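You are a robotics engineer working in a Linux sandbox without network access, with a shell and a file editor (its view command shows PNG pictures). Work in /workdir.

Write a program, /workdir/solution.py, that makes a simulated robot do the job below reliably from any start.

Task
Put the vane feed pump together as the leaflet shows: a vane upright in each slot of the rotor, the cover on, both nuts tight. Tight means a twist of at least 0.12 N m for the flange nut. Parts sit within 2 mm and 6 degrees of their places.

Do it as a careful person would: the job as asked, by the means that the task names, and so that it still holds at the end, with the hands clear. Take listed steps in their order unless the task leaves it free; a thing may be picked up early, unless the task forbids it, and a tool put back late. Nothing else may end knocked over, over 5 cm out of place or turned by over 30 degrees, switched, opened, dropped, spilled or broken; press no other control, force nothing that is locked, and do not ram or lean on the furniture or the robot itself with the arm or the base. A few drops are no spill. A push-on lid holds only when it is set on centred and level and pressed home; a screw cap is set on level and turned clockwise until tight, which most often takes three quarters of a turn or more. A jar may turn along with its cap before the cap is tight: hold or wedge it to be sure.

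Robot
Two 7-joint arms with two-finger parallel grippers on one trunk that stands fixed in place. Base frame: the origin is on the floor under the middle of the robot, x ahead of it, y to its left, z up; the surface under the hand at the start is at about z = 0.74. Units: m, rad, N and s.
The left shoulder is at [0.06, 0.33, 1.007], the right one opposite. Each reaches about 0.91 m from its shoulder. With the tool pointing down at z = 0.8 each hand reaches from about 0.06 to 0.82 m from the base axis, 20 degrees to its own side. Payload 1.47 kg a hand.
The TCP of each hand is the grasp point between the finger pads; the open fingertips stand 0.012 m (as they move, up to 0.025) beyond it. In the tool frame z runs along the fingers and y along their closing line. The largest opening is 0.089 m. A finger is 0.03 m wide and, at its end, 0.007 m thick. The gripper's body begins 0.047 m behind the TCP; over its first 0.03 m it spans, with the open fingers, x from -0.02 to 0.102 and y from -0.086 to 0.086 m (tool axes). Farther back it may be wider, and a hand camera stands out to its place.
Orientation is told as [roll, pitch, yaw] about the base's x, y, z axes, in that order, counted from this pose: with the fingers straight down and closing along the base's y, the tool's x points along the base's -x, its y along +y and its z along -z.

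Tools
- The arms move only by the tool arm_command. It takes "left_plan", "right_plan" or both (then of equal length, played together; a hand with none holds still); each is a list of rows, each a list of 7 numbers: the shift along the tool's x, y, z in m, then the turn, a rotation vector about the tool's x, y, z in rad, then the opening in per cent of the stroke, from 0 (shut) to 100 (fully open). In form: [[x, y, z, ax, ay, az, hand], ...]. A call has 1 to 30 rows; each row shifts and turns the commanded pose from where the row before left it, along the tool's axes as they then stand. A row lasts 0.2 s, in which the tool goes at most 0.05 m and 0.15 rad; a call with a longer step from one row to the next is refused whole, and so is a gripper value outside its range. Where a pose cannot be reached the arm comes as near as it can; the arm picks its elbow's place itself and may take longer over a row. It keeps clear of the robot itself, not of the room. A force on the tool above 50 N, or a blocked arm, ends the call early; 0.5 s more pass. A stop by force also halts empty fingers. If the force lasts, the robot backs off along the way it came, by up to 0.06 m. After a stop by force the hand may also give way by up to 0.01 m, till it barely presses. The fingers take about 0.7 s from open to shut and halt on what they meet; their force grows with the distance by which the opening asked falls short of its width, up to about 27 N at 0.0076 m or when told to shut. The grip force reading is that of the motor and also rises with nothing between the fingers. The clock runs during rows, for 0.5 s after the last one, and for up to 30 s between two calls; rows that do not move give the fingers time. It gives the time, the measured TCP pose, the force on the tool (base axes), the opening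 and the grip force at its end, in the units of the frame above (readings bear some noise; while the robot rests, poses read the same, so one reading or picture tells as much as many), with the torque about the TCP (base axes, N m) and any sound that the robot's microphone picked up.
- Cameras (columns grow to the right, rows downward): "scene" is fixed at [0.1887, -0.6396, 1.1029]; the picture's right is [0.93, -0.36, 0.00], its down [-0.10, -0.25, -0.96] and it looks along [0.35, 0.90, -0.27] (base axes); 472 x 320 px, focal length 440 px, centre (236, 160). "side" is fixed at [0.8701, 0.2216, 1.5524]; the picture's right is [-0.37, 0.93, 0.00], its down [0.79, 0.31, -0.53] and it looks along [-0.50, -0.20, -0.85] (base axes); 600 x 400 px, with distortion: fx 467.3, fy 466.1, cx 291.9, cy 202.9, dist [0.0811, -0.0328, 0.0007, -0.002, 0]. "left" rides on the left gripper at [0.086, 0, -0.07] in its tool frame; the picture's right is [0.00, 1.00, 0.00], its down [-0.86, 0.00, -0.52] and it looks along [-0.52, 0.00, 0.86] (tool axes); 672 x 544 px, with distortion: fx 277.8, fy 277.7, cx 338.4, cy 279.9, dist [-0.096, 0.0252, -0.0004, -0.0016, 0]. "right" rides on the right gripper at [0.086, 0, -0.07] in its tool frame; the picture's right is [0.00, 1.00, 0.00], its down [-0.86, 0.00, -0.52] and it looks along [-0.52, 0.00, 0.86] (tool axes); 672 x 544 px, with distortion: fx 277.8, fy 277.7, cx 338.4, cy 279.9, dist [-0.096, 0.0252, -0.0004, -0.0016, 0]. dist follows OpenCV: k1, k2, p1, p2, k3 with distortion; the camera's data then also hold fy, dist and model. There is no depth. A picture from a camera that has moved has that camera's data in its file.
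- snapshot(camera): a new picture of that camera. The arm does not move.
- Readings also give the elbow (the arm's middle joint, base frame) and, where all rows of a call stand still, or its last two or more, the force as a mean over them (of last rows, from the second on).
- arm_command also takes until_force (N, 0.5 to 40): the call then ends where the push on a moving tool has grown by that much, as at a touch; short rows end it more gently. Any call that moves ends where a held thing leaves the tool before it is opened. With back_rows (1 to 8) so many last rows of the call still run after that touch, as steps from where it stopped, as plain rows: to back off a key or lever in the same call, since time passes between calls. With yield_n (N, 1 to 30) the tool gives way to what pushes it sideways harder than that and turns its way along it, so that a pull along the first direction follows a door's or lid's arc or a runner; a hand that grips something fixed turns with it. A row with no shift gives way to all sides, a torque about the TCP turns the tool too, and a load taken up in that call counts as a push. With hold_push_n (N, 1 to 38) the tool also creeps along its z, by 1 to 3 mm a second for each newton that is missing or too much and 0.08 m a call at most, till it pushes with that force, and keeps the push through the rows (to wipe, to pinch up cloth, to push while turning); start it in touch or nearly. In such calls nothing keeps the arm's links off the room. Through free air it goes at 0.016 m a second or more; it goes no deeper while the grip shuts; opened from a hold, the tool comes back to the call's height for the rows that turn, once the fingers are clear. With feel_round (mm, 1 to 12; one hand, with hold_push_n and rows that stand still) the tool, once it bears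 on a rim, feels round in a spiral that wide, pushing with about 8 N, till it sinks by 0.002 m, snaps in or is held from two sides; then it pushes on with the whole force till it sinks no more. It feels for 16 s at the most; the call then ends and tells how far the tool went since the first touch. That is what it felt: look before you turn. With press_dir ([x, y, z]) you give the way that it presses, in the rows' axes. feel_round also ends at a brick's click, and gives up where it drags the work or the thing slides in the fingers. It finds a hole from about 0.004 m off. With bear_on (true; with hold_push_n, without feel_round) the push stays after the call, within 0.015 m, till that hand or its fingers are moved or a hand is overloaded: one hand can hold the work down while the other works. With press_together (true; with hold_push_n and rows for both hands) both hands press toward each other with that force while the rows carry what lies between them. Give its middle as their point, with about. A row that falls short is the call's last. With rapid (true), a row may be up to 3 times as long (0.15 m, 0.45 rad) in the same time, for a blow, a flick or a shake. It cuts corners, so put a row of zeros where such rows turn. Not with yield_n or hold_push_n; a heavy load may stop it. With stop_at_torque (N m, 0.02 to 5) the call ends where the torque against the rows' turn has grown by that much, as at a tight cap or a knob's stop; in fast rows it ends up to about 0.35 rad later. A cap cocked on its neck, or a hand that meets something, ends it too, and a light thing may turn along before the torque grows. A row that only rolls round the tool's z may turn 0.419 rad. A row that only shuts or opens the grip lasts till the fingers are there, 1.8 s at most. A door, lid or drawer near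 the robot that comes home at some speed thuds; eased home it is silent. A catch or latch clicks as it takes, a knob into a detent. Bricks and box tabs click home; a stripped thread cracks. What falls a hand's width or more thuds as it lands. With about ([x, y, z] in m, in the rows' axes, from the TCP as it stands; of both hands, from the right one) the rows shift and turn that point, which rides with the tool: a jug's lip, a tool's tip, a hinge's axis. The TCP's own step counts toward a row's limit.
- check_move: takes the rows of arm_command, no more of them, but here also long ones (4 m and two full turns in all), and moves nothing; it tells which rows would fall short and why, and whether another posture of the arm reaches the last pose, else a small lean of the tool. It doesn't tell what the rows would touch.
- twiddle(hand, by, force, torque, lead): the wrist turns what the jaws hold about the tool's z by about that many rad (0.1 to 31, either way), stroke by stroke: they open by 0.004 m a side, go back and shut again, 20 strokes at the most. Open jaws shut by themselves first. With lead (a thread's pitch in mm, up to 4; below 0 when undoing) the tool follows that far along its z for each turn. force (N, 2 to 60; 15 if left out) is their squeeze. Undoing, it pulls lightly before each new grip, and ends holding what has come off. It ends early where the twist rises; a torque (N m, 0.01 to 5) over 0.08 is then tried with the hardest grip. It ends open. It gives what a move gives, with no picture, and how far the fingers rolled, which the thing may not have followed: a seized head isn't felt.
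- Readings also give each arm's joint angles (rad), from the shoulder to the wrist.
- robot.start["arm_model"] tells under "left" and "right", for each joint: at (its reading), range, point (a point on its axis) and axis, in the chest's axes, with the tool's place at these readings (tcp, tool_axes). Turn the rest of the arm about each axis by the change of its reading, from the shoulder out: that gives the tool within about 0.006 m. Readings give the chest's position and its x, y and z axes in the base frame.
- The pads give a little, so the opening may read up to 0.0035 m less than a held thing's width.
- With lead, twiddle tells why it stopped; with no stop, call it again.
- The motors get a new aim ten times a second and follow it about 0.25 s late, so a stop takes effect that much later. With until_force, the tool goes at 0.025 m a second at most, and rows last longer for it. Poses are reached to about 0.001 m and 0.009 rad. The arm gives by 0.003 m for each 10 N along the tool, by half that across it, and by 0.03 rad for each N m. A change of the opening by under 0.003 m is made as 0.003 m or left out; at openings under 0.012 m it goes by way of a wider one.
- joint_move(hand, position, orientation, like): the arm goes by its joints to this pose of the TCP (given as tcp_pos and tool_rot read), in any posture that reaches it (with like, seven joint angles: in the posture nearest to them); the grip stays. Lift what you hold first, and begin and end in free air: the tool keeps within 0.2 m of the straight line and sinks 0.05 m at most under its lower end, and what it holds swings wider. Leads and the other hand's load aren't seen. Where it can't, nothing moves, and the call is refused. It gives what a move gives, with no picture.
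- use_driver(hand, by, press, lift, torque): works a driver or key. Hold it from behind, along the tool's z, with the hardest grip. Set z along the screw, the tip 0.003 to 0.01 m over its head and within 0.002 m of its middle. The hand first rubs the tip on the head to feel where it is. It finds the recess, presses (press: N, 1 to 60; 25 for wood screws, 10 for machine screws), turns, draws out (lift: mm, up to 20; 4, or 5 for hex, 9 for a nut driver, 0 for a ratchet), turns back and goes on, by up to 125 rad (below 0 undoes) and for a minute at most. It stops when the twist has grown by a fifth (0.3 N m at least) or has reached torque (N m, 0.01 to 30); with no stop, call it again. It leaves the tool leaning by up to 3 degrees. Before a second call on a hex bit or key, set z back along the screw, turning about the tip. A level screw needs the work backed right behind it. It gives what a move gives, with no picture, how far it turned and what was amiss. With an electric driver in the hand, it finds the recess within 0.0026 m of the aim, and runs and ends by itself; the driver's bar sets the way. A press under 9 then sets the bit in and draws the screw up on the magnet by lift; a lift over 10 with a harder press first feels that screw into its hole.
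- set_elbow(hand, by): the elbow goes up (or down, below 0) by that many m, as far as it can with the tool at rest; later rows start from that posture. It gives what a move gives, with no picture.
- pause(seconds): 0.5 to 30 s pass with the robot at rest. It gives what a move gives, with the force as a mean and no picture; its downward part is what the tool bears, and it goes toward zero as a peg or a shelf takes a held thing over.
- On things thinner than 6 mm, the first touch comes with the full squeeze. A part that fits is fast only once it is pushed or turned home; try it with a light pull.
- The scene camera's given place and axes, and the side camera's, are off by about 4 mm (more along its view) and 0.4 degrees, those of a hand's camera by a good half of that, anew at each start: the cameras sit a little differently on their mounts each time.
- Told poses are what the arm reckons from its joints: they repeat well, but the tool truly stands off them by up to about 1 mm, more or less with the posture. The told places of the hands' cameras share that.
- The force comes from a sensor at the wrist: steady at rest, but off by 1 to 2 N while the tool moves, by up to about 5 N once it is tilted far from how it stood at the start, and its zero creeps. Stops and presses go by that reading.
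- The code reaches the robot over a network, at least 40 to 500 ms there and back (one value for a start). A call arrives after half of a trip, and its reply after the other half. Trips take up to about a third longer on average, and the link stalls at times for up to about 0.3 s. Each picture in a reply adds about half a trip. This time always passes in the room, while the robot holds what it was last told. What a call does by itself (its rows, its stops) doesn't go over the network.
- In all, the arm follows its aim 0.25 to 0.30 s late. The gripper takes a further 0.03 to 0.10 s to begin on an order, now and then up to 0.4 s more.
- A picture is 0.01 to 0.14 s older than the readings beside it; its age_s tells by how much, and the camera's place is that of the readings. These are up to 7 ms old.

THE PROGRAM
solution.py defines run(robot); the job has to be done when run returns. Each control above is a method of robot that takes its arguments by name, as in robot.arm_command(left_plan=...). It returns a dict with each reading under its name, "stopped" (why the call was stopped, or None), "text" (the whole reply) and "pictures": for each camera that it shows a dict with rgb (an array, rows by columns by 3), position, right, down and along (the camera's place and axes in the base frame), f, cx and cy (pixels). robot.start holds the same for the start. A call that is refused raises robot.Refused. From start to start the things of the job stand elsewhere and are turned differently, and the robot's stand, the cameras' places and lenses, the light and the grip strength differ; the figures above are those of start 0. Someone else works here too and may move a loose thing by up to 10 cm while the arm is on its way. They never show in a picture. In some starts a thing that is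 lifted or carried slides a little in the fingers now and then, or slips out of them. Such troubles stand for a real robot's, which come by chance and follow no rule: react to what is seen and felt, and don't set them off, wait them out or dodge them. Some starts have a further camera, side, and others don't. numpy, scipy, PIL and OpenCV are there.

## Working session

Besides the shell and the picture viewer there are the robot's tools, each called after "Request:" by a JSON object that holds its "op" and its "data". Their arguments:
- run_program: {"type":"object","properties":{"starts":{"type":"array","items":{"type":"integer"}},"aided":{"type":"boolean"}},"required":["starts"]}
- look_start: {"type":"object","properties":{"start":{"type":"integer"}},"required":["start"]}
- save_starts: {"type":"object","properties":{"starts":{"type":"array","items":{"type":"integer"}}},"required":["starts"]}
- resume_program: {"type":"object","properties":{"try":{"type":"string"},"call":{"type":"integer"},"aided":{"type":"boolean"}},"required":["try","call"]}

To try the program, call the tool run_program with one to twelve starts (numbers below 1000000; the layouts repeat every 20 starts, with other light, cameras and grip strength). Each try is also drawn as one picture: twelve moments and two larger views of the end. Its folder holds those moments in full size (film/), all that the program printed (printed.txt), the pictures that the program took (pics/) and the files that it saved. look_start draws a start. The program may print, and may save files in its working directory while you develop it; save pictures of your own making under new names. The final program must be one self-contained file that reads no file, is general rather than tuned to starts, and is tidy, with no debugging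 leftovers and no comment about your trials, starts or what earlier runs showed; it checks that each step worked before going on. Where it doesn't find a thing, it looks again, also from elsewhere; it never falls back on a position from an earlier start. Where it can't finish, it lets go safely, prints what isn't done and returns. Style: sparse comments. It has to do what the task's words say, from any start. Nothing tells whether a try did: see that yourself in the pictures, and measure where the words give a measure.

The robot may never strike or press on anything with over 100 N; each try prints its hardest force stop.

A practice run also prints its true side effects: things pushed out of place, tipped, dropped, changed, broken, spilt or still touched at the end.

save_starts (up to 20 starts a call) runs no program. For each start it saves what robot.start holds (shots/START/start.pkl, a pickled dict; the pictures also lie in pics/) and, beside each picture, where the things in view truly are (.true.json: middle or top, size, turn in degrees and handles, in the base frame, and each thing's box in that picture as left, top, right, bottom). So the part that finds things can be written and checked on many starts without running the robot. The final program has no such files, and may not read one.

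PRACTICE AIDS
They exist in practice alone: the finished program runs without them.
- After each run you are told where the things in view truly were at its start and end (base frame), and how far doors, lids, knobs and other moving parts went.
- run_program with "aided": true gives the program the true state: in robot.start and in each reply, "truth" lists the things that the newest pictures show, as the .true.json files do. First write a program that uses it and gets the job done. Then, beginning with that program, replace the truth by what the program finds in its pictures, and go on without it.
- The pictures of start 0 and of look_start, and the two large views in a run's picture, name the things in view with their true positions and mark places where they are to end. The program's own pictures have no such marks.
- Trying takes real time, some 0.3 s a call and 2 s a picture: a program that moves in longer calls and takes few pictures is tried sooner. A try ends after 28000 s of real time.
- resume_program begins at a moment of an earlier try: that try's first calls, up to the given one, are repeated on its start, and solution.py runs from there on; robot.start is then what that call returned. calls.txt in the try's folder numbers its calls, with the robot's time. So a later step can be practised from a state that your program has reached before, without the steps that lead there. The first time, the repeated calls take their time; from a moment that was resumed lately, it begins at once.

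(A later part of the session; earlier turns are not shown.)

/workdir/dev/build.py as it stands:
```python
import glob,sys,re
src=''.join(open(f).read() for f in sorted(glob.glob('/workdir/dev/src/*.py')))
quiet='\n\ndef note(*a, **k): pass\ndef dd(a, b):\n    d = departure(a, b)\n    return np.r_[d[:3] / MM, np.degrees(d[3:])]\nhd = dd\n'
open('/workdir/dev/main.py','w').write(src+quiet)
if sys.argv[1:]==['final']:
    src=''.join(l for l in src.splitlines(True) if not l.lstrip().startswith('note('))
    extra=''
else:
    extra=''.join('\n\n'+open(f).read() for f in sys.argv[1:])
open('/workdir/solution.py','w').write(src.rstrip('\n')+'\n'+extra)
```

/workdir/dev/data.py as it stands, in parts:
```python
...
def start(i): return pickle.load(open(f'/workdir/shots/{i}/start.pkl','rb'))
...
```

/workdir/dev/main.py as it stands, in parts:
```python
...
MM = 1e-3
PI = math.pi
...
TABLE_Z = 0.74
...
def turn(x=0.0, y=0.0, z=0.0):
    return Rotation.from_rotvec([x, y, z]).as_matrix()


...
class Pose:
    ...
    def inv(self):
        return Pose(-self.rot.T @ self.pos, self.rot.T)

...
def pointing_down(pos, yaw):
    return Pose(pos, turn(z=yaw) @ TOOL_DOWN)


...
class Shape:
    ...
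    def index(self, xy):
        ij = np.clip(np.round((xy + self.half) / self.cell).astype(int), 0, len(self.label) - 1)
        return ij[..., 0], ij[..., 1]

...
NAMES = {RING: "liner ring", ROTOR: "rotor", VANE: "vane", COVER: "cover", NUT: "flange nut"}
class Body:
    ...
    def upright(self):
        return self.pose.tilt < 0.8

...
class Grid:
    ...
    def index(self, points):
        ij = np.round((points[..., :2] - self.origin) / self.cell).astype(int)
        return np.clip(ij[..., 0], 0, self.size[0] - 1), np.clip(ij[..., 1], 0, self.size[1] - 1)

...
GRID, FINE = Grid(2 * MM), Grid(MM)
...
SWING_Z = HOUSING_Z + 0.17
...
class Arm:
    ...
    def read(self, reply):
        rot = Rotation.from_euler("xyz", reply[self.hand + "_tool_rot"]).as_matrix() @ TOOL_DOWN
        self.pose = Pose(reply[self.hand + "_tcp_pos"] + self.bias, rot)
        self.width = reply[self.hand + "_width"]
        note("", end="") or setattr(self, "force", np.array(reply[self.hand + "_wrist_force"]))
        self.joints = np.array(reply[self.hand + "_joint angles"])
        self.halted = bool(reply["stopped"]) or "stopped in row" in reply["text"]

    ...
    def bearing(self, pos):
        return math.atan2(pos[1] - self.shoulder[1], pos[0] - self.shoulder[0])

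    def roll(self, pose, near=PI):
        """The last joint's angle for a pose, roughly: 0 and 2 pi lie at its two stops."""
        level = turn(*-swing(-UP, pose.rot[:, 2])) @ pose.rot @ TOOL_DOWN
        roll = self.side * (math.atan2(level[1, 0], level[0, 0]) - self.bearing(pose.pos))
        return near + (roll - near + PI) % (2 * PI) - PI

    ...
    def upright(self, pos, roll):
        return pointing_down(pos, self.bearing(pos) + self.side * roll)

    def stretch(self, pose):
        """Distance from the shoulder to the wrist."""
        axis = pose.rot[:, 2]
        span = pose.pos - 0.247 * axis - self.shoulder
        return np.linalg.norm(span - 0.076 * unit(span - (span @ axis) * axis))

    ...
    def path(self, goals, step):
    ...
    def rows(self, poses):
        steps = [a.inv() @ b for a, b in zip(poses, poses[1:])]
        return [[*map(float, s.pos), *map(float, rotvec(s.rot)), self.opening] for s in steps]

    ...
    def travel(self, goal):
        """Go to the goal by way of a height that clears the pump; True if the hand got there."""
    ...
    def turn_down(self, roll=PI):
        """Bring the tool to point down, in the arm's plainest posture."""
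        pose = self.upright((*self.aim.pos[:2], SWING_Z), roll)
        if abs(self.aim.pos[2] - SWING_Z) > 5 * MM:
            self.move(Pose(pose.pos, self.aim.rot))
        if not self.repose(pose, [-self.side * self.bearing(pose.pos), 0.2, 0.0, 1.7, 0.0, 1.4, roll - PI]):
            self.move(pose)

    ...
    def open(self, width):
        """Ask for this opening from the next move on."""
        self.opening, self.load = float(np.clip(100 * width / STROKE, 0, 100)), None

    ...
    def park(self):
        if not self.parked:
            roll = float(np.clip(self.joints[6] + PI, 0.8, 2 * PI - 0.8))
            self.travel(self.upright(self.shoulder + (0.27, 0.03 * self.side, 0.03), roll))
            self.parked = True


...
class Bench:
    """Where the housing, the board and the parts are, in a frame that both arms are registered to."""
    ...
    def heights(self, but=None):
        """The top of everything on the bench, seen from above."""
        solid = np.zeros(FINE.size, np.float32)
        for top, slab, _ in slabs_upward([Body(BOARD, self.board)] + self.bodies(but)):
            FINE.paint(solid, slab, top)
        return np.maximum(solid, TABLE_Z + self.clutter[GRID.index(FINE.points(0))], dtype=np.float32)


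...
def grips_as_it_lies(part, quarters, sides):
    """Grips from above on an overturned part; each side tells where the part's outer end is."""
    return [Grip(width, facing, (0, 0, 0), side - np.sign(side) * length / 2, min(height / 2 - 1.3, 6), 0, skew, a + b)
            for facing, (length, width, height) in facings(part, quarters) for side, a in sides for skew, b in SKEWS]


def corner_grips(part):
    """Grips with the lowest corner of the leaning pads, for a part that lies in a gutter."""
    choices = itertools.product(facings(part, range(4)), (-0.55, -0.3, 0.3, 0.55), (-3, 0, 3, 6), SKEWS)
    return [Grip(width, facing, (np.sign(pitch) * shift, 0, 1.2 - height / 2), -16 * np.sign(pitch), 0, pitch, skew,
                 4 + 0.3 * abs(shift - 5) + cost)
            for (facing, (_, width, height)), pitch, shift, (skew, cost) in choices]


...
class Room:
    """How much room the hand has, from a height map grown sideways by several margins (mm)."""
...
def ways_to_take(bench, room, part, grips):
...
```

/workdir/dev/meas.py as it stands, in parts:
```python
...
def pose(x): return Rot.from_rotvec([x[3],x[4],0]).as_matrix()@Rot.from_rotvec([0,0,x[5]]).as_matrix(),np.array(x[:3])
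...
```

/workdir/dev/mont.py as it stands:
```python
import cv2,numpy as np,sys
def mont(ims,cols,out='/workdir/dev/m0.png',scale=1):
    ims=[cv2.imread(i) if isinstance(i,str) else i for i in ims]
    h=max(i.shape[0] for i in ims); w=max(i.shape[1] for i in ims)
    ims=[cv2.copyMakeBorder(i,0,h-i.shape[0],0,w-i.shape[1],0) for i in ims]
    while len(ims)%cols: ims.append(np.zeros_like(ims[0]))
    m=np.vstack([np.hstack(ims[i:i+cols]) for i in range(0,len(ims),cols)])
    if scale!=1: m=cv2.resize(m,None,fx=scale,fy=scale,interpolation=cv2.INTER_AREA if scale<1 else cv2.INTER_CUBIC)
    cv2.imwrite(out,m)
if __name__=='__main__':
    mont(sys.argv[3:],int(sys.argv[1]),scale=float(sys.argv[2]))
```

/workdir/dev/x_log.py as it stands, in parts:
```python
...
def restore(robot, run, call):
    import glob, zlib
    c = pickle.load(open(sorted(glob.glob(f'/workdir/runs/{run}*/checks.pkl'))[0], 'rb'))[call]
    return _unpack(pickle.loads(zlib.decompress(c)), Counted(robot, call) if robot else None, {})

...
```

```bash
cd /workdir/dev; ./lg 017_start32 'COVER' 60 | cut -c1-200; echo; ./lg 017_start35 | tail -32 | cut -c1-200
```

```text
<219>COVER plan_fit right [527.21 -176.1 751.8] tilt 0 cost 1.42 grip 0.0 lift 0.0
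<219>[v41] locate [-0.3 -0.78 -0.45 0. 0. -0.02] 0.87
[v42] locate [0.21 0.05 0.45 -0.01 0.01 0.04] 0.8
 at part [-0.48 0.06 -0.31 0. -0.29 0.22] False
 gripped 22.0 22.0 [-0.3 -0.1 -0.1]
<230> !231 arm_command {'stopped': 'stopped in row 5 (right hand): the held thing left the tool; the commanded pose is now the measured one', 'heard': 'thud', 'stopped in row 5 (right hand)': 'the hel
 SLIP [516.5 -105.2 891.96]
<231>[v43][v44] fit cover [498. -220. 757.] 2 0.24 0.28 270
 try cover (0, 32, 16) [498. -220.] 0.6233678 0.28
 fit cover [530. -16. 772.5] 2 0.26 0.24 702
 try cover (0, 32, 16) [530. -16.] 0.49296454 0.26
 fit cover [460. -20. 772.5] 2 0.21 0.22 702
 try cover (0, 32, 16) [460. -20.] 0.4340462 0.21
<235>[v45][v46][v47][v48][v49] fit cover [494. -218. 747.] 4 0.23 0.29 432
 try cover (0, 32, 16) [494. -218.] 0.5925142 0.29
 fit cover [454. 264. 747.] 1 0.21 0.49 972
 try cover (0, 32, 16) [454. 264.] 0.29463595 0.39
 fit cover [532. -12. 772.5] 2 0.22 0.22 702
 try cover (0, 32, 16) [532. -12.] 0.28721237 0.22
 fit cover [654. 244. 747.] 1 0.17 0.18 594
 try cover (0, 10, 30) [654. 244.] 0.2926629 0.07
 fit cover [658. 284. 747.] 1 0.16 0.61 918
 try cover (0, 10, 30) [658. 284.] 0.26537463 0.51
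[v50][v51][v52][v53][v54] fit cover [496. -218. 747.] 4 0.25 0.31 432
 try cover (0, 32, 16) [496. -218.] 0.57832557 0.31
 fit cover [534. 58. 772.5] 4 0.19 0.21 702
 try cover (0, 32, 16) [534. 58.] 0.2981641 0.19
 fit cover [660. 264. 747.] 2 0.15 0.25 702
 try cover (0, 10, 30) [660. 264.] 0.40296453 0.25
 fit cover [658. 296. 747.] 2 0.16 0.53 1026
 try cover (0, 10, 30) [658. 296.] 0.3175751 0.53
[v55] straighten right [-0.46 -0.5 1. 2.24 0.45 1.22 -2.22]
 repose right [0.5 -0.2 0.01 2.21 0. 1.13 -1.84] False
[v56][v57][v58] fit cover [496. -218. 747.] 4 0.29 0.29 432
 try cover (0, 32, 16) [496. -218.] 0.6676554 0.29
 fit cover [534. 58. 772.5] 4 0.19 0.21 702
 try cover (0, 32, 16) [534. 58.] 0.2965748 0.19
 fit cover [660. 264. 747.] 2 0.15 0.25 702
 try cover (0, 10, 30) [660. 264.] 0.40296453 0.25
 fit cover [658. 296. 747.] 2 0.16 0.53 1026
 try cover (0, 10, 30) [658. 296.] 0.3175751 0.53
[v59][v60][v61][v62] fit cover [496. -218. 747.] 4 0.29 0.29 432
 try cover (0, 32, 16) [496. -218.] 0.66693234 0.29
 fit cover [670. 276. 747.] 4 0.14 0.2 864
 try cover (0, 10, 30) [670. 276.] 0.32262602 0.2
Traceback (most recent call last):
 File "solution.py", line 1747, in run
 fitter.assemble()
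 ~~~~~~~~~~~~~~~^^
 File "solution.py", line 1620, in assemble
 self.fit(shape)
 ~~~~~~~~^^^^^^^
 File "solution.py", line 1576, in fit
 self.plan, action = self.choose(shape)
 ~~~~~~~~~~~^^^^^^^
 File "solution.py", line 1737, in outer
 return inner(self, *a)
 File "solution.py", line 1561, in choose
 raise Trouble(f"no {NAMES[shape]} is to be found")
<run_path>.Trouble: no cover is to be found

 down [0.08 -0.16 -8.21 0.14 -0.02 -0.17] False [-0.5 0.2 2.1] 5.9
 pressed 0.38 True [-0.3 -0.3 0.4] 0.0
[v25] check [-0.85 -0.14 -0.05 -0.47 -0.55 0.11] 0.71 1.0
<122>VANE plan_fit left [529.76 -29.5 748.97] tilt 0 cost 1.86 grip 1.5 lift 5.11
<122>[v26] locate [-0.05 -0.53 -0.09 0. 0. 1.84] 1.0
[v27] locate [0.07 0.19 0.07 -0. 0. 0.73] 0.95
 at part [-1.04 -0.55 0.43 0.12 0.11 -0.18] False
 gripped 5.9 6.0 [0.1 -0.3 0.]
<132>[v28] in hand [-0.04 -0.16 -0.24 0.28 -0.55 -0.15] 0.95
 seen [0.27 0.27 0.04 0.01 0. 0.12] 0.66
 seen [-0.01 0.14 -0.01 -0. 0. 1.49] 0.63
 down [0.49 0.81 -5.81 -0.24 -0.15 0.13] True [-0.8 -0.4 0.6] 5.9
 pressed 0.3 True [-0.7 -0.3 0.6] 0.0
[v29] check [0.08 -0.39 0.06 -0.37 -0.26 0.28] 0.83 1.0
<147>VANE plan_shift left [283.84 168.64 742.28] tilt 87 cost 3.38 grip 3 lift 0.0
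<147>[v30] locate [-0.65 -1.78 0.51 9.15 1.28 -3.35] 1.0
<149>Traceback (most recent call last):
 File "solution.py", line 1747, in run
 fitter.assemble()
 ~~~~~~~~~~~~~~~^^
 File "solution.py", line 1620, in assemble
 self.fit(shape)
 ~~~~~~~~^^^^^^^
 File "solution.py", line 1576, in fit
 self.plan, action = self.choose(shape)
 ~~~~~~~~~~~^^^^^^^
 File "solution.py", line 1737, in outer
 return inner(self, *a)
 File "solution.py", line 1570, in choose
 raise Trouble(f"the {NAMES[shape]} cannot be gripped where it lies")
<run_path>.Trouble: the vane cannot be gripped where it lies
```

```bash
cd /workdir/dev; cat show.py t_plan2.py; python3 show.py 017_start32 43:full
```

```text
"""show.py run view[:shape]... -> crops with the fitted outlines"""
from main import *
import pickle,sys,glob
from mont import mont
np.set_printoptions(precision=2,suppress=True,linewidth=200)
SH=dict(RING=RING,ROTOR=ROTOR,VANE=VANE,COVER=COVER,NUT=NUT,HOUSING=HOUSING,PLATE=PLATE,BOARD=BOARD)
class A: pass
def runlog(run):
    d=sorted(glob.glob(f'/workdir/runs/{run}*'))[0]
    return pickle.load(open(d+'/views.pkl','rb')),pickle.load(open(d+'/fits.pkl','rb'))
def view_of(e,bias=None):
    a=A(); a.hand=e['hand']; a.pose=Pose(e['pos'],e['rot']); a.width=e['width']; a.bias=e['bias']; a.mount=Pose(*e['mount']); a.wood=e['wood']
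    v=View(dict(e['meta'],rgb=cv2.imdecode(np.frombuffer(e['png'],np.uint8),1)),a)
    if bias is not None: a.bias=bias
    return v
def bgr(v): return np.ascontiguousarray(v.image.astype(np.uint8)[...,::-1])
def crop(v,centre,half=40,zoom=6,edges=(),gamma=0.7):
    c=np.round(v.project(np.asarray(centre))).astype(int)
    im=cv2.copyMakeBorder(bgr(v),400,400,400,400,0); c=np.clip(c,-300,[970,840])
    im=im[c[1]-half+400:c[1]+half+400,c[0]-half+400:c[0]+half+400]
    im=(255*(cv2.resize(im,None,fx=zoom,fy=zoom,interpolation=cv2.INTER_CUBIC)/255.)**gamma).astype('uint8')
    for pts,col in zip(edges,[(0,0,255),(0,255,0),(255,128,0),(0,255,255)]*9):
        for p in (v.project(pts)-c+half+0.5)*zoom-0.5:
            cv2.circle(im,tuple(np.round(p*16).astype(int)),12,col,-1,cv2.LINE_AA,4)
    return im
def tile(L,F,k,half=60,size=420,draw=True):
    v=view_of(L[k]); fs=[f for f in F if f['at']==k][-4:]
    E=[visible_edges(SH[f['shape']],Pose(*f['pose']),v,[Body(SH[n],Pose(p,r)) for n,p,r in f['others']])[0] for f in fs]
    small=[f for f in fs if f['shape']!='HOUSING']
    c=small[0]['pose'][0] if small else v.tool@(0,0,0.035)
    im=crop(v,c,half,size/2/half,E if draw else ())
    cv2.putText(im,str(k),(4,16),0,0.6,(0,255,255),2)
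    return im
if __name__=='__main__':
    L,F=runlog(sys.argv[1]); ims=[]
    for a in sys.argv[2:]:
        k,*h=a.split(':')
        if h and h[0]=='full': ims.append(bgr(view_of(L[int(k)])))
        else: ims.append(tile(L,F,int(k),int(h[0]) if h else 60,draw=len(h)<2))
    mont(ims,min(len(ims),3 if ims[0].shape[1]<500 else 2))
from t_find import *
F={}
for f in glob.glob('found_*.pkl'): F.update(pickle.load(open(f,'rb')))
def bench_of(i):
    b,_=bench_views(i); b.loose=[Body(KIND[k],p,floor=z) for k,p,z in F[i]]; return b
if __name__=='__main__':
  b=bench_of(17); nut=[p for p in b.loose if p.shape is NUT and p.pos[1]<-0.14][0]
  def show(p):
    if not p: return print(None)
    t=p.tool; c=[t@(x*MM,0,fingertip(p.grip.width)) for x in (-16,16)]
    r=p.target@p.grip.hold; c2=[(r@(x*MM,0,fingertip(p.grip.width)))[2]/MM for x in (-16,16)]
    fin=p.target@stance(p.part).inv()@p.part.pose
    print(p.arm.hand,round(p.cost,1),p.grip.cost,round(p.grip.width/MM,1),'part',p.part.pos/MM,'corners',c[0]/MM,c[1]/MM,'lean',round(PI-t.tilt,2),round(PI-r.tilt,2),'tilt',round(math.degrees(p.part.pose.tilt)),round(math.degrees(fin.tilt)),'lift',round(p.lift/MM,1),np.array(c2))
  show(plan_shift(b,nut))
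  for shape,rot in ((NUT,turn(x=PI)),(RING,turn(z=.4)@turn(x=PI/2)),(ROTOR,turn(z=2)@turn(x=PI/2))):
    p=Body(shape,resting(shape,rot,(0.44,-0.06),BOARD_Z),floor=BOARD_Z); b.loose.append(p); t0=time.time(); show(plan_tip(b,p)); print(time.time()-t0); b.loose.remove(p)
```

View /workdir/dev/m0.png

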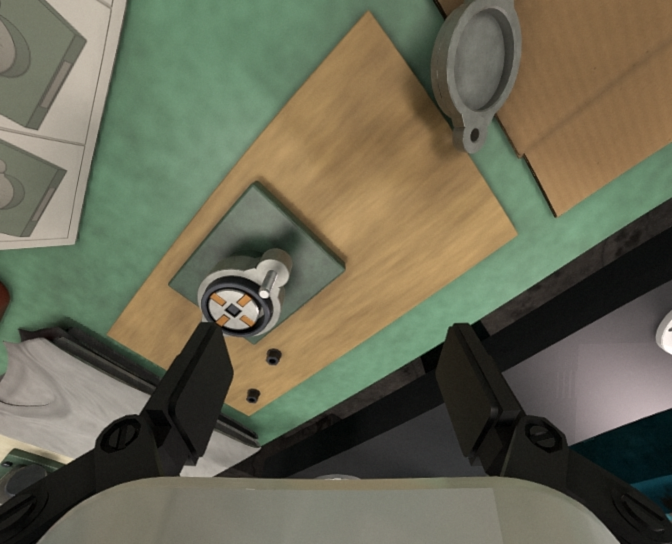

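```bash
cd /workdir/dev; ./lg 017_start35 'vane|VANE' | head -24 | cut -c1-160; ./lg 017_start37 'nut' | cut -c1-160
cat > rs.py <<'E'
exec(open('/workdir/dev/main.py').read()); _n=note
exec(open('/workdir/dev/x_log.py').read())
np.set_printoptions(precision=2,suppress=True,linewidth=200)
def note(*a,end='\n'):
    print(*[np.round(x,2) if isinstance(x,(np.ndarray,float)) else x for x in a],end=end)
E
cat > t1.py <<'E'
exec(open('rs.py').read())
for run,call in (('017_start37',247),('017_start35',149)):
    f,*_=restore(None,run,call); b=f.bench
    for p in b.loose:
        print(NAMES[p.shape],p.pos/MM,math.degrees(p.pose.tilt),p.floor,p.support, (p.pose@p.shape.corners)[:,2].min())
    p=[p for p in b.loose if p.lying][0]
    print(p.pose.rot, b.board.pos, b.board.inv()@p.pos)
    H=b.heights(but=p); i,j=FINE.index(p.pos)
    print(np.round((H[i-24:i+25:3,j-24:j+25:2]-TABLE_Z)/MM).astype(int))
    room=Room(H)
    for nm,gr in (('lies',grips_as_it_lies(p, range(4), [(0, 0), (18, 1), (-18, 1), (22, 3), (-22, 3)])),('corner',corner_grips(p))):
        w=sorted(ways_to_take(b,room,p,gr),key=lambda q:q.cost); print(nm,[round(q.cost,1) for q in w[:5]])
E
python3 t1.py
```

```text
 try vane (0, 4.5, 7) [348. -122.] 0.96118945 0.78
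 spot vane [347.36 -122.32 760.67] 0.01 0.78 False
 fit vane [286. 166. 747.] 4 0.73 0.83 324
 try vane (0, 4.5, 7) [286. 166.] 0.91628736 0.83
 spot vane [283.84 168.64 742.28] 86.94 0.83 True
 try vane (0, 4.5, 7) [530. -30.] 0.66805476 0.84
 spot vane [529.76 -29.5 748.97] 0.01 0.84 False
 try vane (0, 4.5, 7) [280. 52.] 0.59381014 0.84
 spot vane [281.44 51.55 748.95] 0.01 0.84 False
<72>VANE plan_fit left [347.36 -122.32 760.67] tilt 0 cost 0.54 grip 0.0 lift 8.11
<97>VANE plan_fit left [281.44 51.55 748.95] tilt 0 cost 1.85 grip 0.3 lift 8.11
<122>VANE plan_fit left [529.76 -29.5 748.97] tilt 0 cost 1.86 grip 1.5 lift 5.11
<147>VANE plan_shift left [283.84 168.64 742.28] tilt 87 cost 3.38 grip 3 lift 0.0
<run_path>.Trouble: the vane cannot be gripped where it lies
 fit flange nut [444. -150. 747.] 4 0.64 0.0 0
 try flange nut (0, 7.5, 7) [444. -150.] 0.90190506 0.64
 spot flange nut [445. -149.41 747.97] 99.69 0.64 False
 fit flange nut [384. -120. 747.] 4 0.59 0.0 0
 try flange nut (0, 7.5, 7) [384. -120.] 0.84493995 0.59
 spot flange nut [385.67 -118.09 748.5] 93.96 0.59 False
<run_path>.Trouble: the flange nut cannot be gripped where it lies
flange nut [ 445.   -149.41  747.97] 99.69273389156228 0.7399422770660252 0.6442626383743788 0.7399422770660252
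[[ 1.   -0.   -0.02]
 [-0.02 -0.17 -0.99]
 [-0.    0.99 -0.17]] [0.51 0.08 0.75] [-0.06 -0.23 -0.  ]
[[10  0  0  0  0  0  0  0  0  0  0  0  0  0  0  0  0  0  0  0 12 12 12 12 12]
 [10  0  0  0  0  0  0  0  0  0  0  0  0  0  0  0  0  0  0  0 12 12 12 12 12]
 [10  0  0  0  0  0  0  0  0  0  0  0  0  0  0  0  0  0  0  0 12 12 12 12 12]
 [10  0  0  0  0  0  0  0  0  0  0  0  0  0  0  0  0  0  0  0 12 12 12 12 12]
 [10  0  0  0  0  0  0  0  0  0  0  0  0  0  0  0  0  0  0  0 12 12 12 12 12]
 [10  0  0  0  0  0  0  0  0  0  0  0  0  0  0  0  0  0  0  0 12 12 12 12 12]
 [10  0  0  0  0  0  0  0  0  0  0  0  0  0  0  0  0  0  0  0 12 12 12 12 12]
 [10  0  0  0  0  0  0  0  0  0  0  0  0  0  0  0  0  0  0  0 12 12 12 12 12]
 [10  0  0  0  0  0  0  0  0  0  0  0  0  0  0  0  0  0  0  0 12 12 12 12 12]
 [10  0  0  0  0  0  0  0  0  0  0  0  0  0  0  0  0  0  0  0 12 12 12 12 12]
 [10  0  0  0  0  0  0  0  0  0  0  0  0  0  0  0  0  0  0  0 12 12 12 12 12]
 [10  0  0  0  0  0  0  0  0  0  0  0  0  0  0  0  0  0  0  0 12 12 12 12 12]
 [10  0  0  0  0  0  0  0  0  0  0  0  0  0  0  0  0  0  0  0 12 12 12 12 12]
 [10 10 10  0  0  0  0  0  0  0  0  0  0  0  0  0  0  0  0  0 12 12 12 12 12]
 [10 10 10  0  0  0  0  0  0  0  0  0  0  0  0  0  0  0  0  0 12 12 12 12 12]
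 [10 10 10  0  0  0  0  0  0  0  0  0  0  0  0  0  0  0  0  0 12 12 12 12 12]
 [10 10 10  0  0  0  0  0  0  0  0  0  0  0  0  0  0  0  0  0 12 12 12 12 12]]
lies [inf, inf, inf, inf, inf]
corner [inf, inf, inf, inf, inf]
cover [ 438.4  -173.39  751.66] 0.03269604444759839 0.751635983432675 0.8622296441285612 0.751635983432675
flange nut [368.26 139.98 757.68] 0.003010551276545509 0.7516842531404475 0.7922205663169866 0.7516842531404475
flange nut [328.27 -73.34 757.7 ] 0.0027162671360842156 0.7516954655424514 0.8240733899002116 0.7516954655424514
vane [284.14 167.91 740.49] 96.01963184981594 None 0.8264051728132294 0.7364700889193281
[[ 0.45  0.09  0.89]
 [ 0.9  -0.06 -0.44]
 [ 0.02  0.99 -0.1 ]] [ 0.41 -0.02  0.75] [-0.13  0.19 -0.01]
[[ 0  0  0  0  0  0  0  0  0  0  0  0  0  0  0  0  0  0  0  0  0  0  0  0  0]
 [ 0  0  0  0  0  0  0  0  0  0  0  0  0  0  0  0  0  0  0  0  0  0  0  0  0]
 [ 0  0  0  0  0  0  0  0  0  0  0  0  0  0  0  0  0  0  0  0  0  0  0  0  0]
 [ 0  0  0  0  0  0  0  0  0  0  0  0  0  0  0  0  0  0  0  0  0  0  0  0  0]
 [ 0  0  0  0  0  0  0  0  0  0  0  0  0  0  0  0  0  0  0  0  0  0  0  0  0]
 [ 0  0  0  0  0  0  0  0  0  0  0  0  0  0  0  0  0  0  0  0  0  0  0  0  0]
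 [ 0  0  0  0  0  0  0  0  0  0  0  0  0  0  0  0  0  0  0  0  0  0  0  0  0]
 [ 0  0  0  0  0  0  0  0  0  0  0  0  0  0  0  0  0  0  0  0  0  0  0  0  0]
 [ 0  0  0  0  0  0  0  0  0  0  0  0  0  0  0  0  0  0  0  0  0  0  0  0  0]
 [ 0  0  0  0  0  0  0  0  0  0  0  0  0  0  0  0  0  0  0  0  0  0  0  0  0]
 [ 0  0  0  0  0  0  0  0  0  0  0  0  0  0  0  0  0  0  0  0  0  0  0  0  0]
 [ 0  0  0  0  0  0  0  0  0  0  0  0  0  0  0  0  0  0  0  0  0  0  0  0  0]
 [ 0  0  0  0  0  0  0  0  0  0  0  0  0  0  0  0  0  0  0  0  0  0  0  0  0]
 [ 0  0  0  0  0  0  0  0  0  0  0  0  0  0  0  0  0  0  0  0  0  0  0  0  0]
 [12 12 12 12 12 12 12 12 12 12 12 12 12 12 12 12 12 12 12 12 12 12  0  0  0]
 [12 12 12 12 12 12 12 12 12 12 12 12 12 12 12 12 12 12 12 12 12 12  0  0  0]
 [12 12 12 12 12 12 12 12 12 12 12 12 12 12 12 12 12 12 12 12 12 12  0  0  0]]
lies [inf, inf, inf, inf, inf]
corner [inf, inf, inf, inf, inf]
```

```bash
cd /workdir/dev; cat ik.py | head -60; cat > x_t.py <<'E'
def run(robot):
    import re
    b = Bench(robot); arm, other = b.arms
    other.park()
    print(robot.start['arm_model']['right']['range'])
    arm.turn_down()
    shown = 0
    for x, y in ((0.35, -0.15), (0.35, 0.1), (0.45, 0.0), (0.55, -0.15), (0.55, 0.05)):
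        arm.travel(arm.upright((x, y, SWING_Z), PI)); arm.turn_down()
        line = []
        for az in range(0, 360, 45):
            a = arm.bearing((x, y)) + math.radians(az)
            for s in (1, -1):
                base = pointing_down((x, y, 0.795), a + s * PI / 2)
                goal = Pose(base.pos, turn(*np.array([math.sin(a), -math.cos(a), 0]) * 0.9) @ base.rot)
                poses = arm.path([Pose((x, y, 0.9), goal.rot), goal], 0.04)
                r = robot.check_move(right_plan=arm.rows(poses[::2] + poses[-1:]))
                t = r['text']
                if shown < 3 and ('short' in t or shown < 1): print(t[:400]); shown += 1
                line.append(f"{az}{'+-'[s<0]} r{arm.roll(goal):.1f} s{arm.stretch(goal):.2f} {'X' if 'short' in t else 'ok'}")
        print(x, y, '|'.join(line))
E
python3 build.py x_log.py x_t.py
```

```text
from main import *
import pickle,glob
from scipy.optimize import least_squares
np.set_printoptions(precision=2,suppress=True,linewidth=200)
S=pickle.load(open('/workdir/shots/0/start.pkl','rb'))
CH=Pose(S["chest position"], np.array(S["chest axes"]).T)
def fk(hand,q,all_=False):
    m=S['arm_model'][hand]; T=Pose(); pts=[]
    for p,a,q0,qi in zip(m['point'],m['axis'],m['at'],q):
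        R=turn(*np.array(a)*(qi-q0)); p=np.array(p); pts.append(CH@(T@p)); T=T@Pose(p-R@p,R)
    P=CH@T@Pose(m['tcp'],np.array(m['tool_axes']).T)
    return (P,np.array(pts)) if all_ else P
def jac(hand,q):
    P=fk(hand,q); return np.array([departure(P,fk(hand,q+1e-4*e))/1e-4*[3,3,3,1,1,1] for e in np.eye(7)]).T
def ik(hand,goal,like):
    r=np.array(S['arm_model'][hand]['range'])
    f=lambda q: np.r_[departure(goal,fk(hand,q))*[300,300,300,100,100,100],q-like]
    s=least_squares(f,np.clip(like,r[:,0]+.01,r[:,1]-.01),bounds=(r[:,0],r[:,1])); q=s.x
    return q,np.linalg.norm(departure(goal,fk(hand,q))[:3]),np.minimum(q-r[:,0],r[:,1]-q).min(),np.linalg.svd(jac(hand,q))[1][-1]
if __name__=='__main__':
    print(fk('right',S['right_joint angles']).pos,S['right_tcp_pos'],fk('right',S['right_joint angles']).rot)
    Hs=sorted({tuple(np.round(t['centre'][:2],3)) for i in range(20) for t in __import__('truth').truth(i) if t['name']=='feed pump housing'}); print(Hs)
    for f in sorted(glob.glob('/workdir/runs/012*/views.pkl')):
        L=pickle.load(open(f,'rb'))
        for h in ('left','right'):
            J=np.array([e['joints'] for e in L if e['hand']==h]); print(h,J.min(0),J.max(0))
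    rng=np.random.default_rng(0)
    for yaw in (-30,-15,0,20,60,90):
      for xy in ((0.445,-0.075),(0.495,0.025),(0.545,0.125)):
        goal=Pose((*xy,.84),pointing_down((0,0,0),math.radians(yaw)+PI).turned(y=PI/2).rot)
        sols=[ik('right',goal,np.r_[rng.uniform(-1,2),rng.uniform(0,1.3),rng.uniform(-1.5,1.5),2,rng.uniform(-2,2),rng.uniform(-1,2),rng.uniform(-2,2)]) for _ in range(14)]
        sols=sorted([s for s in sols if s[1]<2e-3],key=lambda s:-min(s[2],.6)*s[3])[:2]
        for q,e,m,sv in sols: print(yaw,xy,q,round(m,2),round(sv,2),fk('right',q,True)[1][[3,5]].ravel())
```

Request:
{"op": "run_program", "data": {"starts": [2]}}

```text
start 2: the program ran to its end; ended at 36 s after 93 calls; force stops 0; side effects: none; picture: runs/018_start2/film.png
truly, at the start (base frame, m): liner ring middle [0.562, 0.132, 0.761], turned 123.0 degrees; slotted rotor middle [0.385, 0.063, 0.761], turned -138.0 degrees; bronze vane middle [0.372, 0.111, 0.761], turned 125.0 degrees; bronze vane middle [0.394, -0.234, 0.761], turned -134.0 degrees; bronze vane middle [0.333, 0.037, 0.749], turned -95.0 degrees; bronze vane middle [0.342, -0.025, 0.749], turned -169.0 degrees; feed pump cover middle [0.528, -0.21, 0.77], turned -177.0 degrees; flange nut middle [0.356, 0.16, 0.758], turned -3.0 degrees; flange nut middle [0.477, 0.13, 0.758], turned 52.0 degrees; feed pump housing middle [0.495, -0.025, 0.795], turned -90.0 degrees; short job board middle [0.46, -0.025, 0.746], turned -90.0 degrees; brown carton left wall middle [0.46, -0.345, 0.748], turned to 2.0 degrees (shut 90.0, open 0.0); brown carton left bottom flap middle [0.375, -0.345, 0.748], turned to 0.0 degrees (shut 90.0, open 0.0); folded grey t-shirt middle [0.473, 0.351, 0.769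], turned -89.0 degrees; brown carton left top flap middle [0.545, -0.345, 0.748], turned to 0.0 degrees (shut 90.0, open 0.0); brown carton middle [0.46, -0.375, 0.742], turned -90.0 degrees
truly, at the end (base frame, m): liner ring middle [0.562, 0.132, 0.761], turned 123.0 degrees; slotted rotor middle [0.385, 0.063, 0.761], turned -138.0 degrees; bronze vane middle [0.372, 0.111, 0.761], turned 125.0 degrees; bronze vane middle [0.394, -0.234, 0.761], turned -134.0 degrees; bronze vane middle [0.333, 0.037, 0.749], turned -95.0 degrees; bronze vane middle [0.342, -0.025, 0.749], turned -169.0 degrees; feed pump cover middle [0.528, -0.21, 0.77], turned -177.0 degrees; flange nut middle [0.356, 0.16, 0.758], turned -3.0 degrees; flange nut middle [0.477, 0.13, 0.758], turned 52.0 degrees; feed pump housing middle [0.495, -0.025, 0.795], turned -90.0 degrees; short job board middle [0.46, -0.025, 0.746], turned -90.0 degrees; feed pump leaflet middle [0.768, -0.048, 0.873], turned -85.0 degrees; folded grey t-shirt middle [0.473, 0.351, 0.769], turned -89.0 degrees; folded grey t-shirt middle [0.491, 0.356, 0.749], turned -91.0 degrees; valve holder middle [0.435, 0.674, 0.763], turned -90.0 degrees
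truly, parts that move: brown carton left wall turns from 90 (shut) to 0 (open) degrees: 2 at the start, 2 to 2 on the way, 2 at the end; brown carton left bottom flap turns from 90 (shut) to 0 (open) degrees: 0 at the start, 0 to 0 on the way, 0 at the end; brown carton left top flap turns from 90 (shut) to 0 (open) degrees: 0 at the start, 0 to 0 on the way, 0 at the end; brown carton front bottom flap turns from 90 (shut) to 0 (open) degrees: 0 at the start, 0 to 0 on the way, 0 at the end
[[-3.05433, 3.05433], [-2.02458, 2.05949], [-3.05433, 3.05433], [-0.05236, 3.15905], [-3.05433, 3.05433], [-1.65806, 3.10669], [-3.05433, 3.05433]]
every row is in reach
right hand would fall short: row 12, 13, 14 (row 12: the arm would meet the robot's body; short by 0.003 m and 0.087 rad; another posture of the arm reaches the last pose)
0.35 -0.15 0+ r4.7 s0.15 ok|0- r1.6 s0.15 ok|45+ r3.9 s0.18 ok|45- r0.8 s0.18 ok|90+ r3.1 s0.32 ok|90- r0.0 s0.32 ok|135+ r2.4 s0.44 ok|135- r5.5 s0.44 ok|180+ r1.6 s0.49 ok|180- r4.7 s0.49 ok|225+ r0.8 s0.44 ok|225- r3.9 s0.44 ok|270+ r0.0 s0.32 ok|270- r3.1 s0.32 ok|315+ r5.5 s0.18 X|315- r2.4 s0.18 ok
right hand would fall short: row 8, 9, 10, 11, 12 (row 8: the arm is stretched; short by 0.002 m and 0.052 rad; no clear posture reaches the last pose from here; it does with the tool turned by [0.436, -0.017, -0.279] rad about the base axes)
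0.35 0.1 0+ r4.7 s0.30 ok|0- r1.6 s0.30 ok|45+ r3.9 s0.34 ok|45- r0.8 s0.34 ok|90+ r3.1 s0.48 ok|90- r0.0 s0.48 ok|135+ r2.4 s0.61 ok|135- r5.5 s0.61 ok|180+ r1.6 s0.66 X|180- r4.7 s0.66 X|225+ r0.8 s0.61 X|225- r3.9 s0.61 X|270+ r0.0 s0.48 ok|270- r3.1 s0.48 ok|315+ r5.5 s0.34 X|315- r2.4 s0.34 ok
0.45 0.0 0+ r4.7 s0.29 ok|0- r1.6 s0.29 ok|45+ r3.9 s0.33 ok|45- r0.8 s0.33 ok|90+ r3.1 s0.48 ok|90- r0.0 s0.48 ok|135+ r2.4 s0.61 ok|135- r5.5 s0.61 ok|180+ r1.6 s0.66 X|180- r4.7 s0.66 X|225+ r0.8 s0.61 ok|225- r3.9 s0.61 ok|270+ r0.0 s0.48 ok|270- r3.1 s0.48 ok|315+ r5.5 s0.33 ok|315- r2.4 s0.33 ok
0.55 -0.15 0+ r4.7 s0.30 ok|0- r1.6 s0.30 ok|45+ r3.9 s0.35 ok|45- r0.8 s0.35 ok|90+ r3.1 s0.49 ok|90- r0.0 s0.49 ok|135+ r2.4 s0.62 ok|135- r5.5 s0.62 ok|180+ r1.6 s0.67 X|180- r4.7 s0.67 X|225+ r0.8 s0.62 ok|225- r3.9 s0.62 ok|270+ r0.0 s0.49 ok|270- r3.1 s0.49 ok|315+ r5.5 s0.35 ok|315- r2.4 s0.35 ok
0.55 0.05 0+ r4.7 s0.40 ok|0- r1.6 s0.40 ok|45+ r3.9 s0.44 ok|45- r0.8 s0.44 ok|90+ r3.1 s0.58 ok|90- r0.0 s0.58 ok|135+ r2.4 s0.71 X|135- r5.5 s0.71 X|180+ r1.6 s0.77 X|180- r4.7 s0.77 X|225+ r0.8 s0.71 X|225- r3.9 s0.71 X|270+ r0.0 s0.58 ok|270- r3.1 s0.58 ok|315+ r5.5 s0.44 ok|315- r2.4 s0.44 ok
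```

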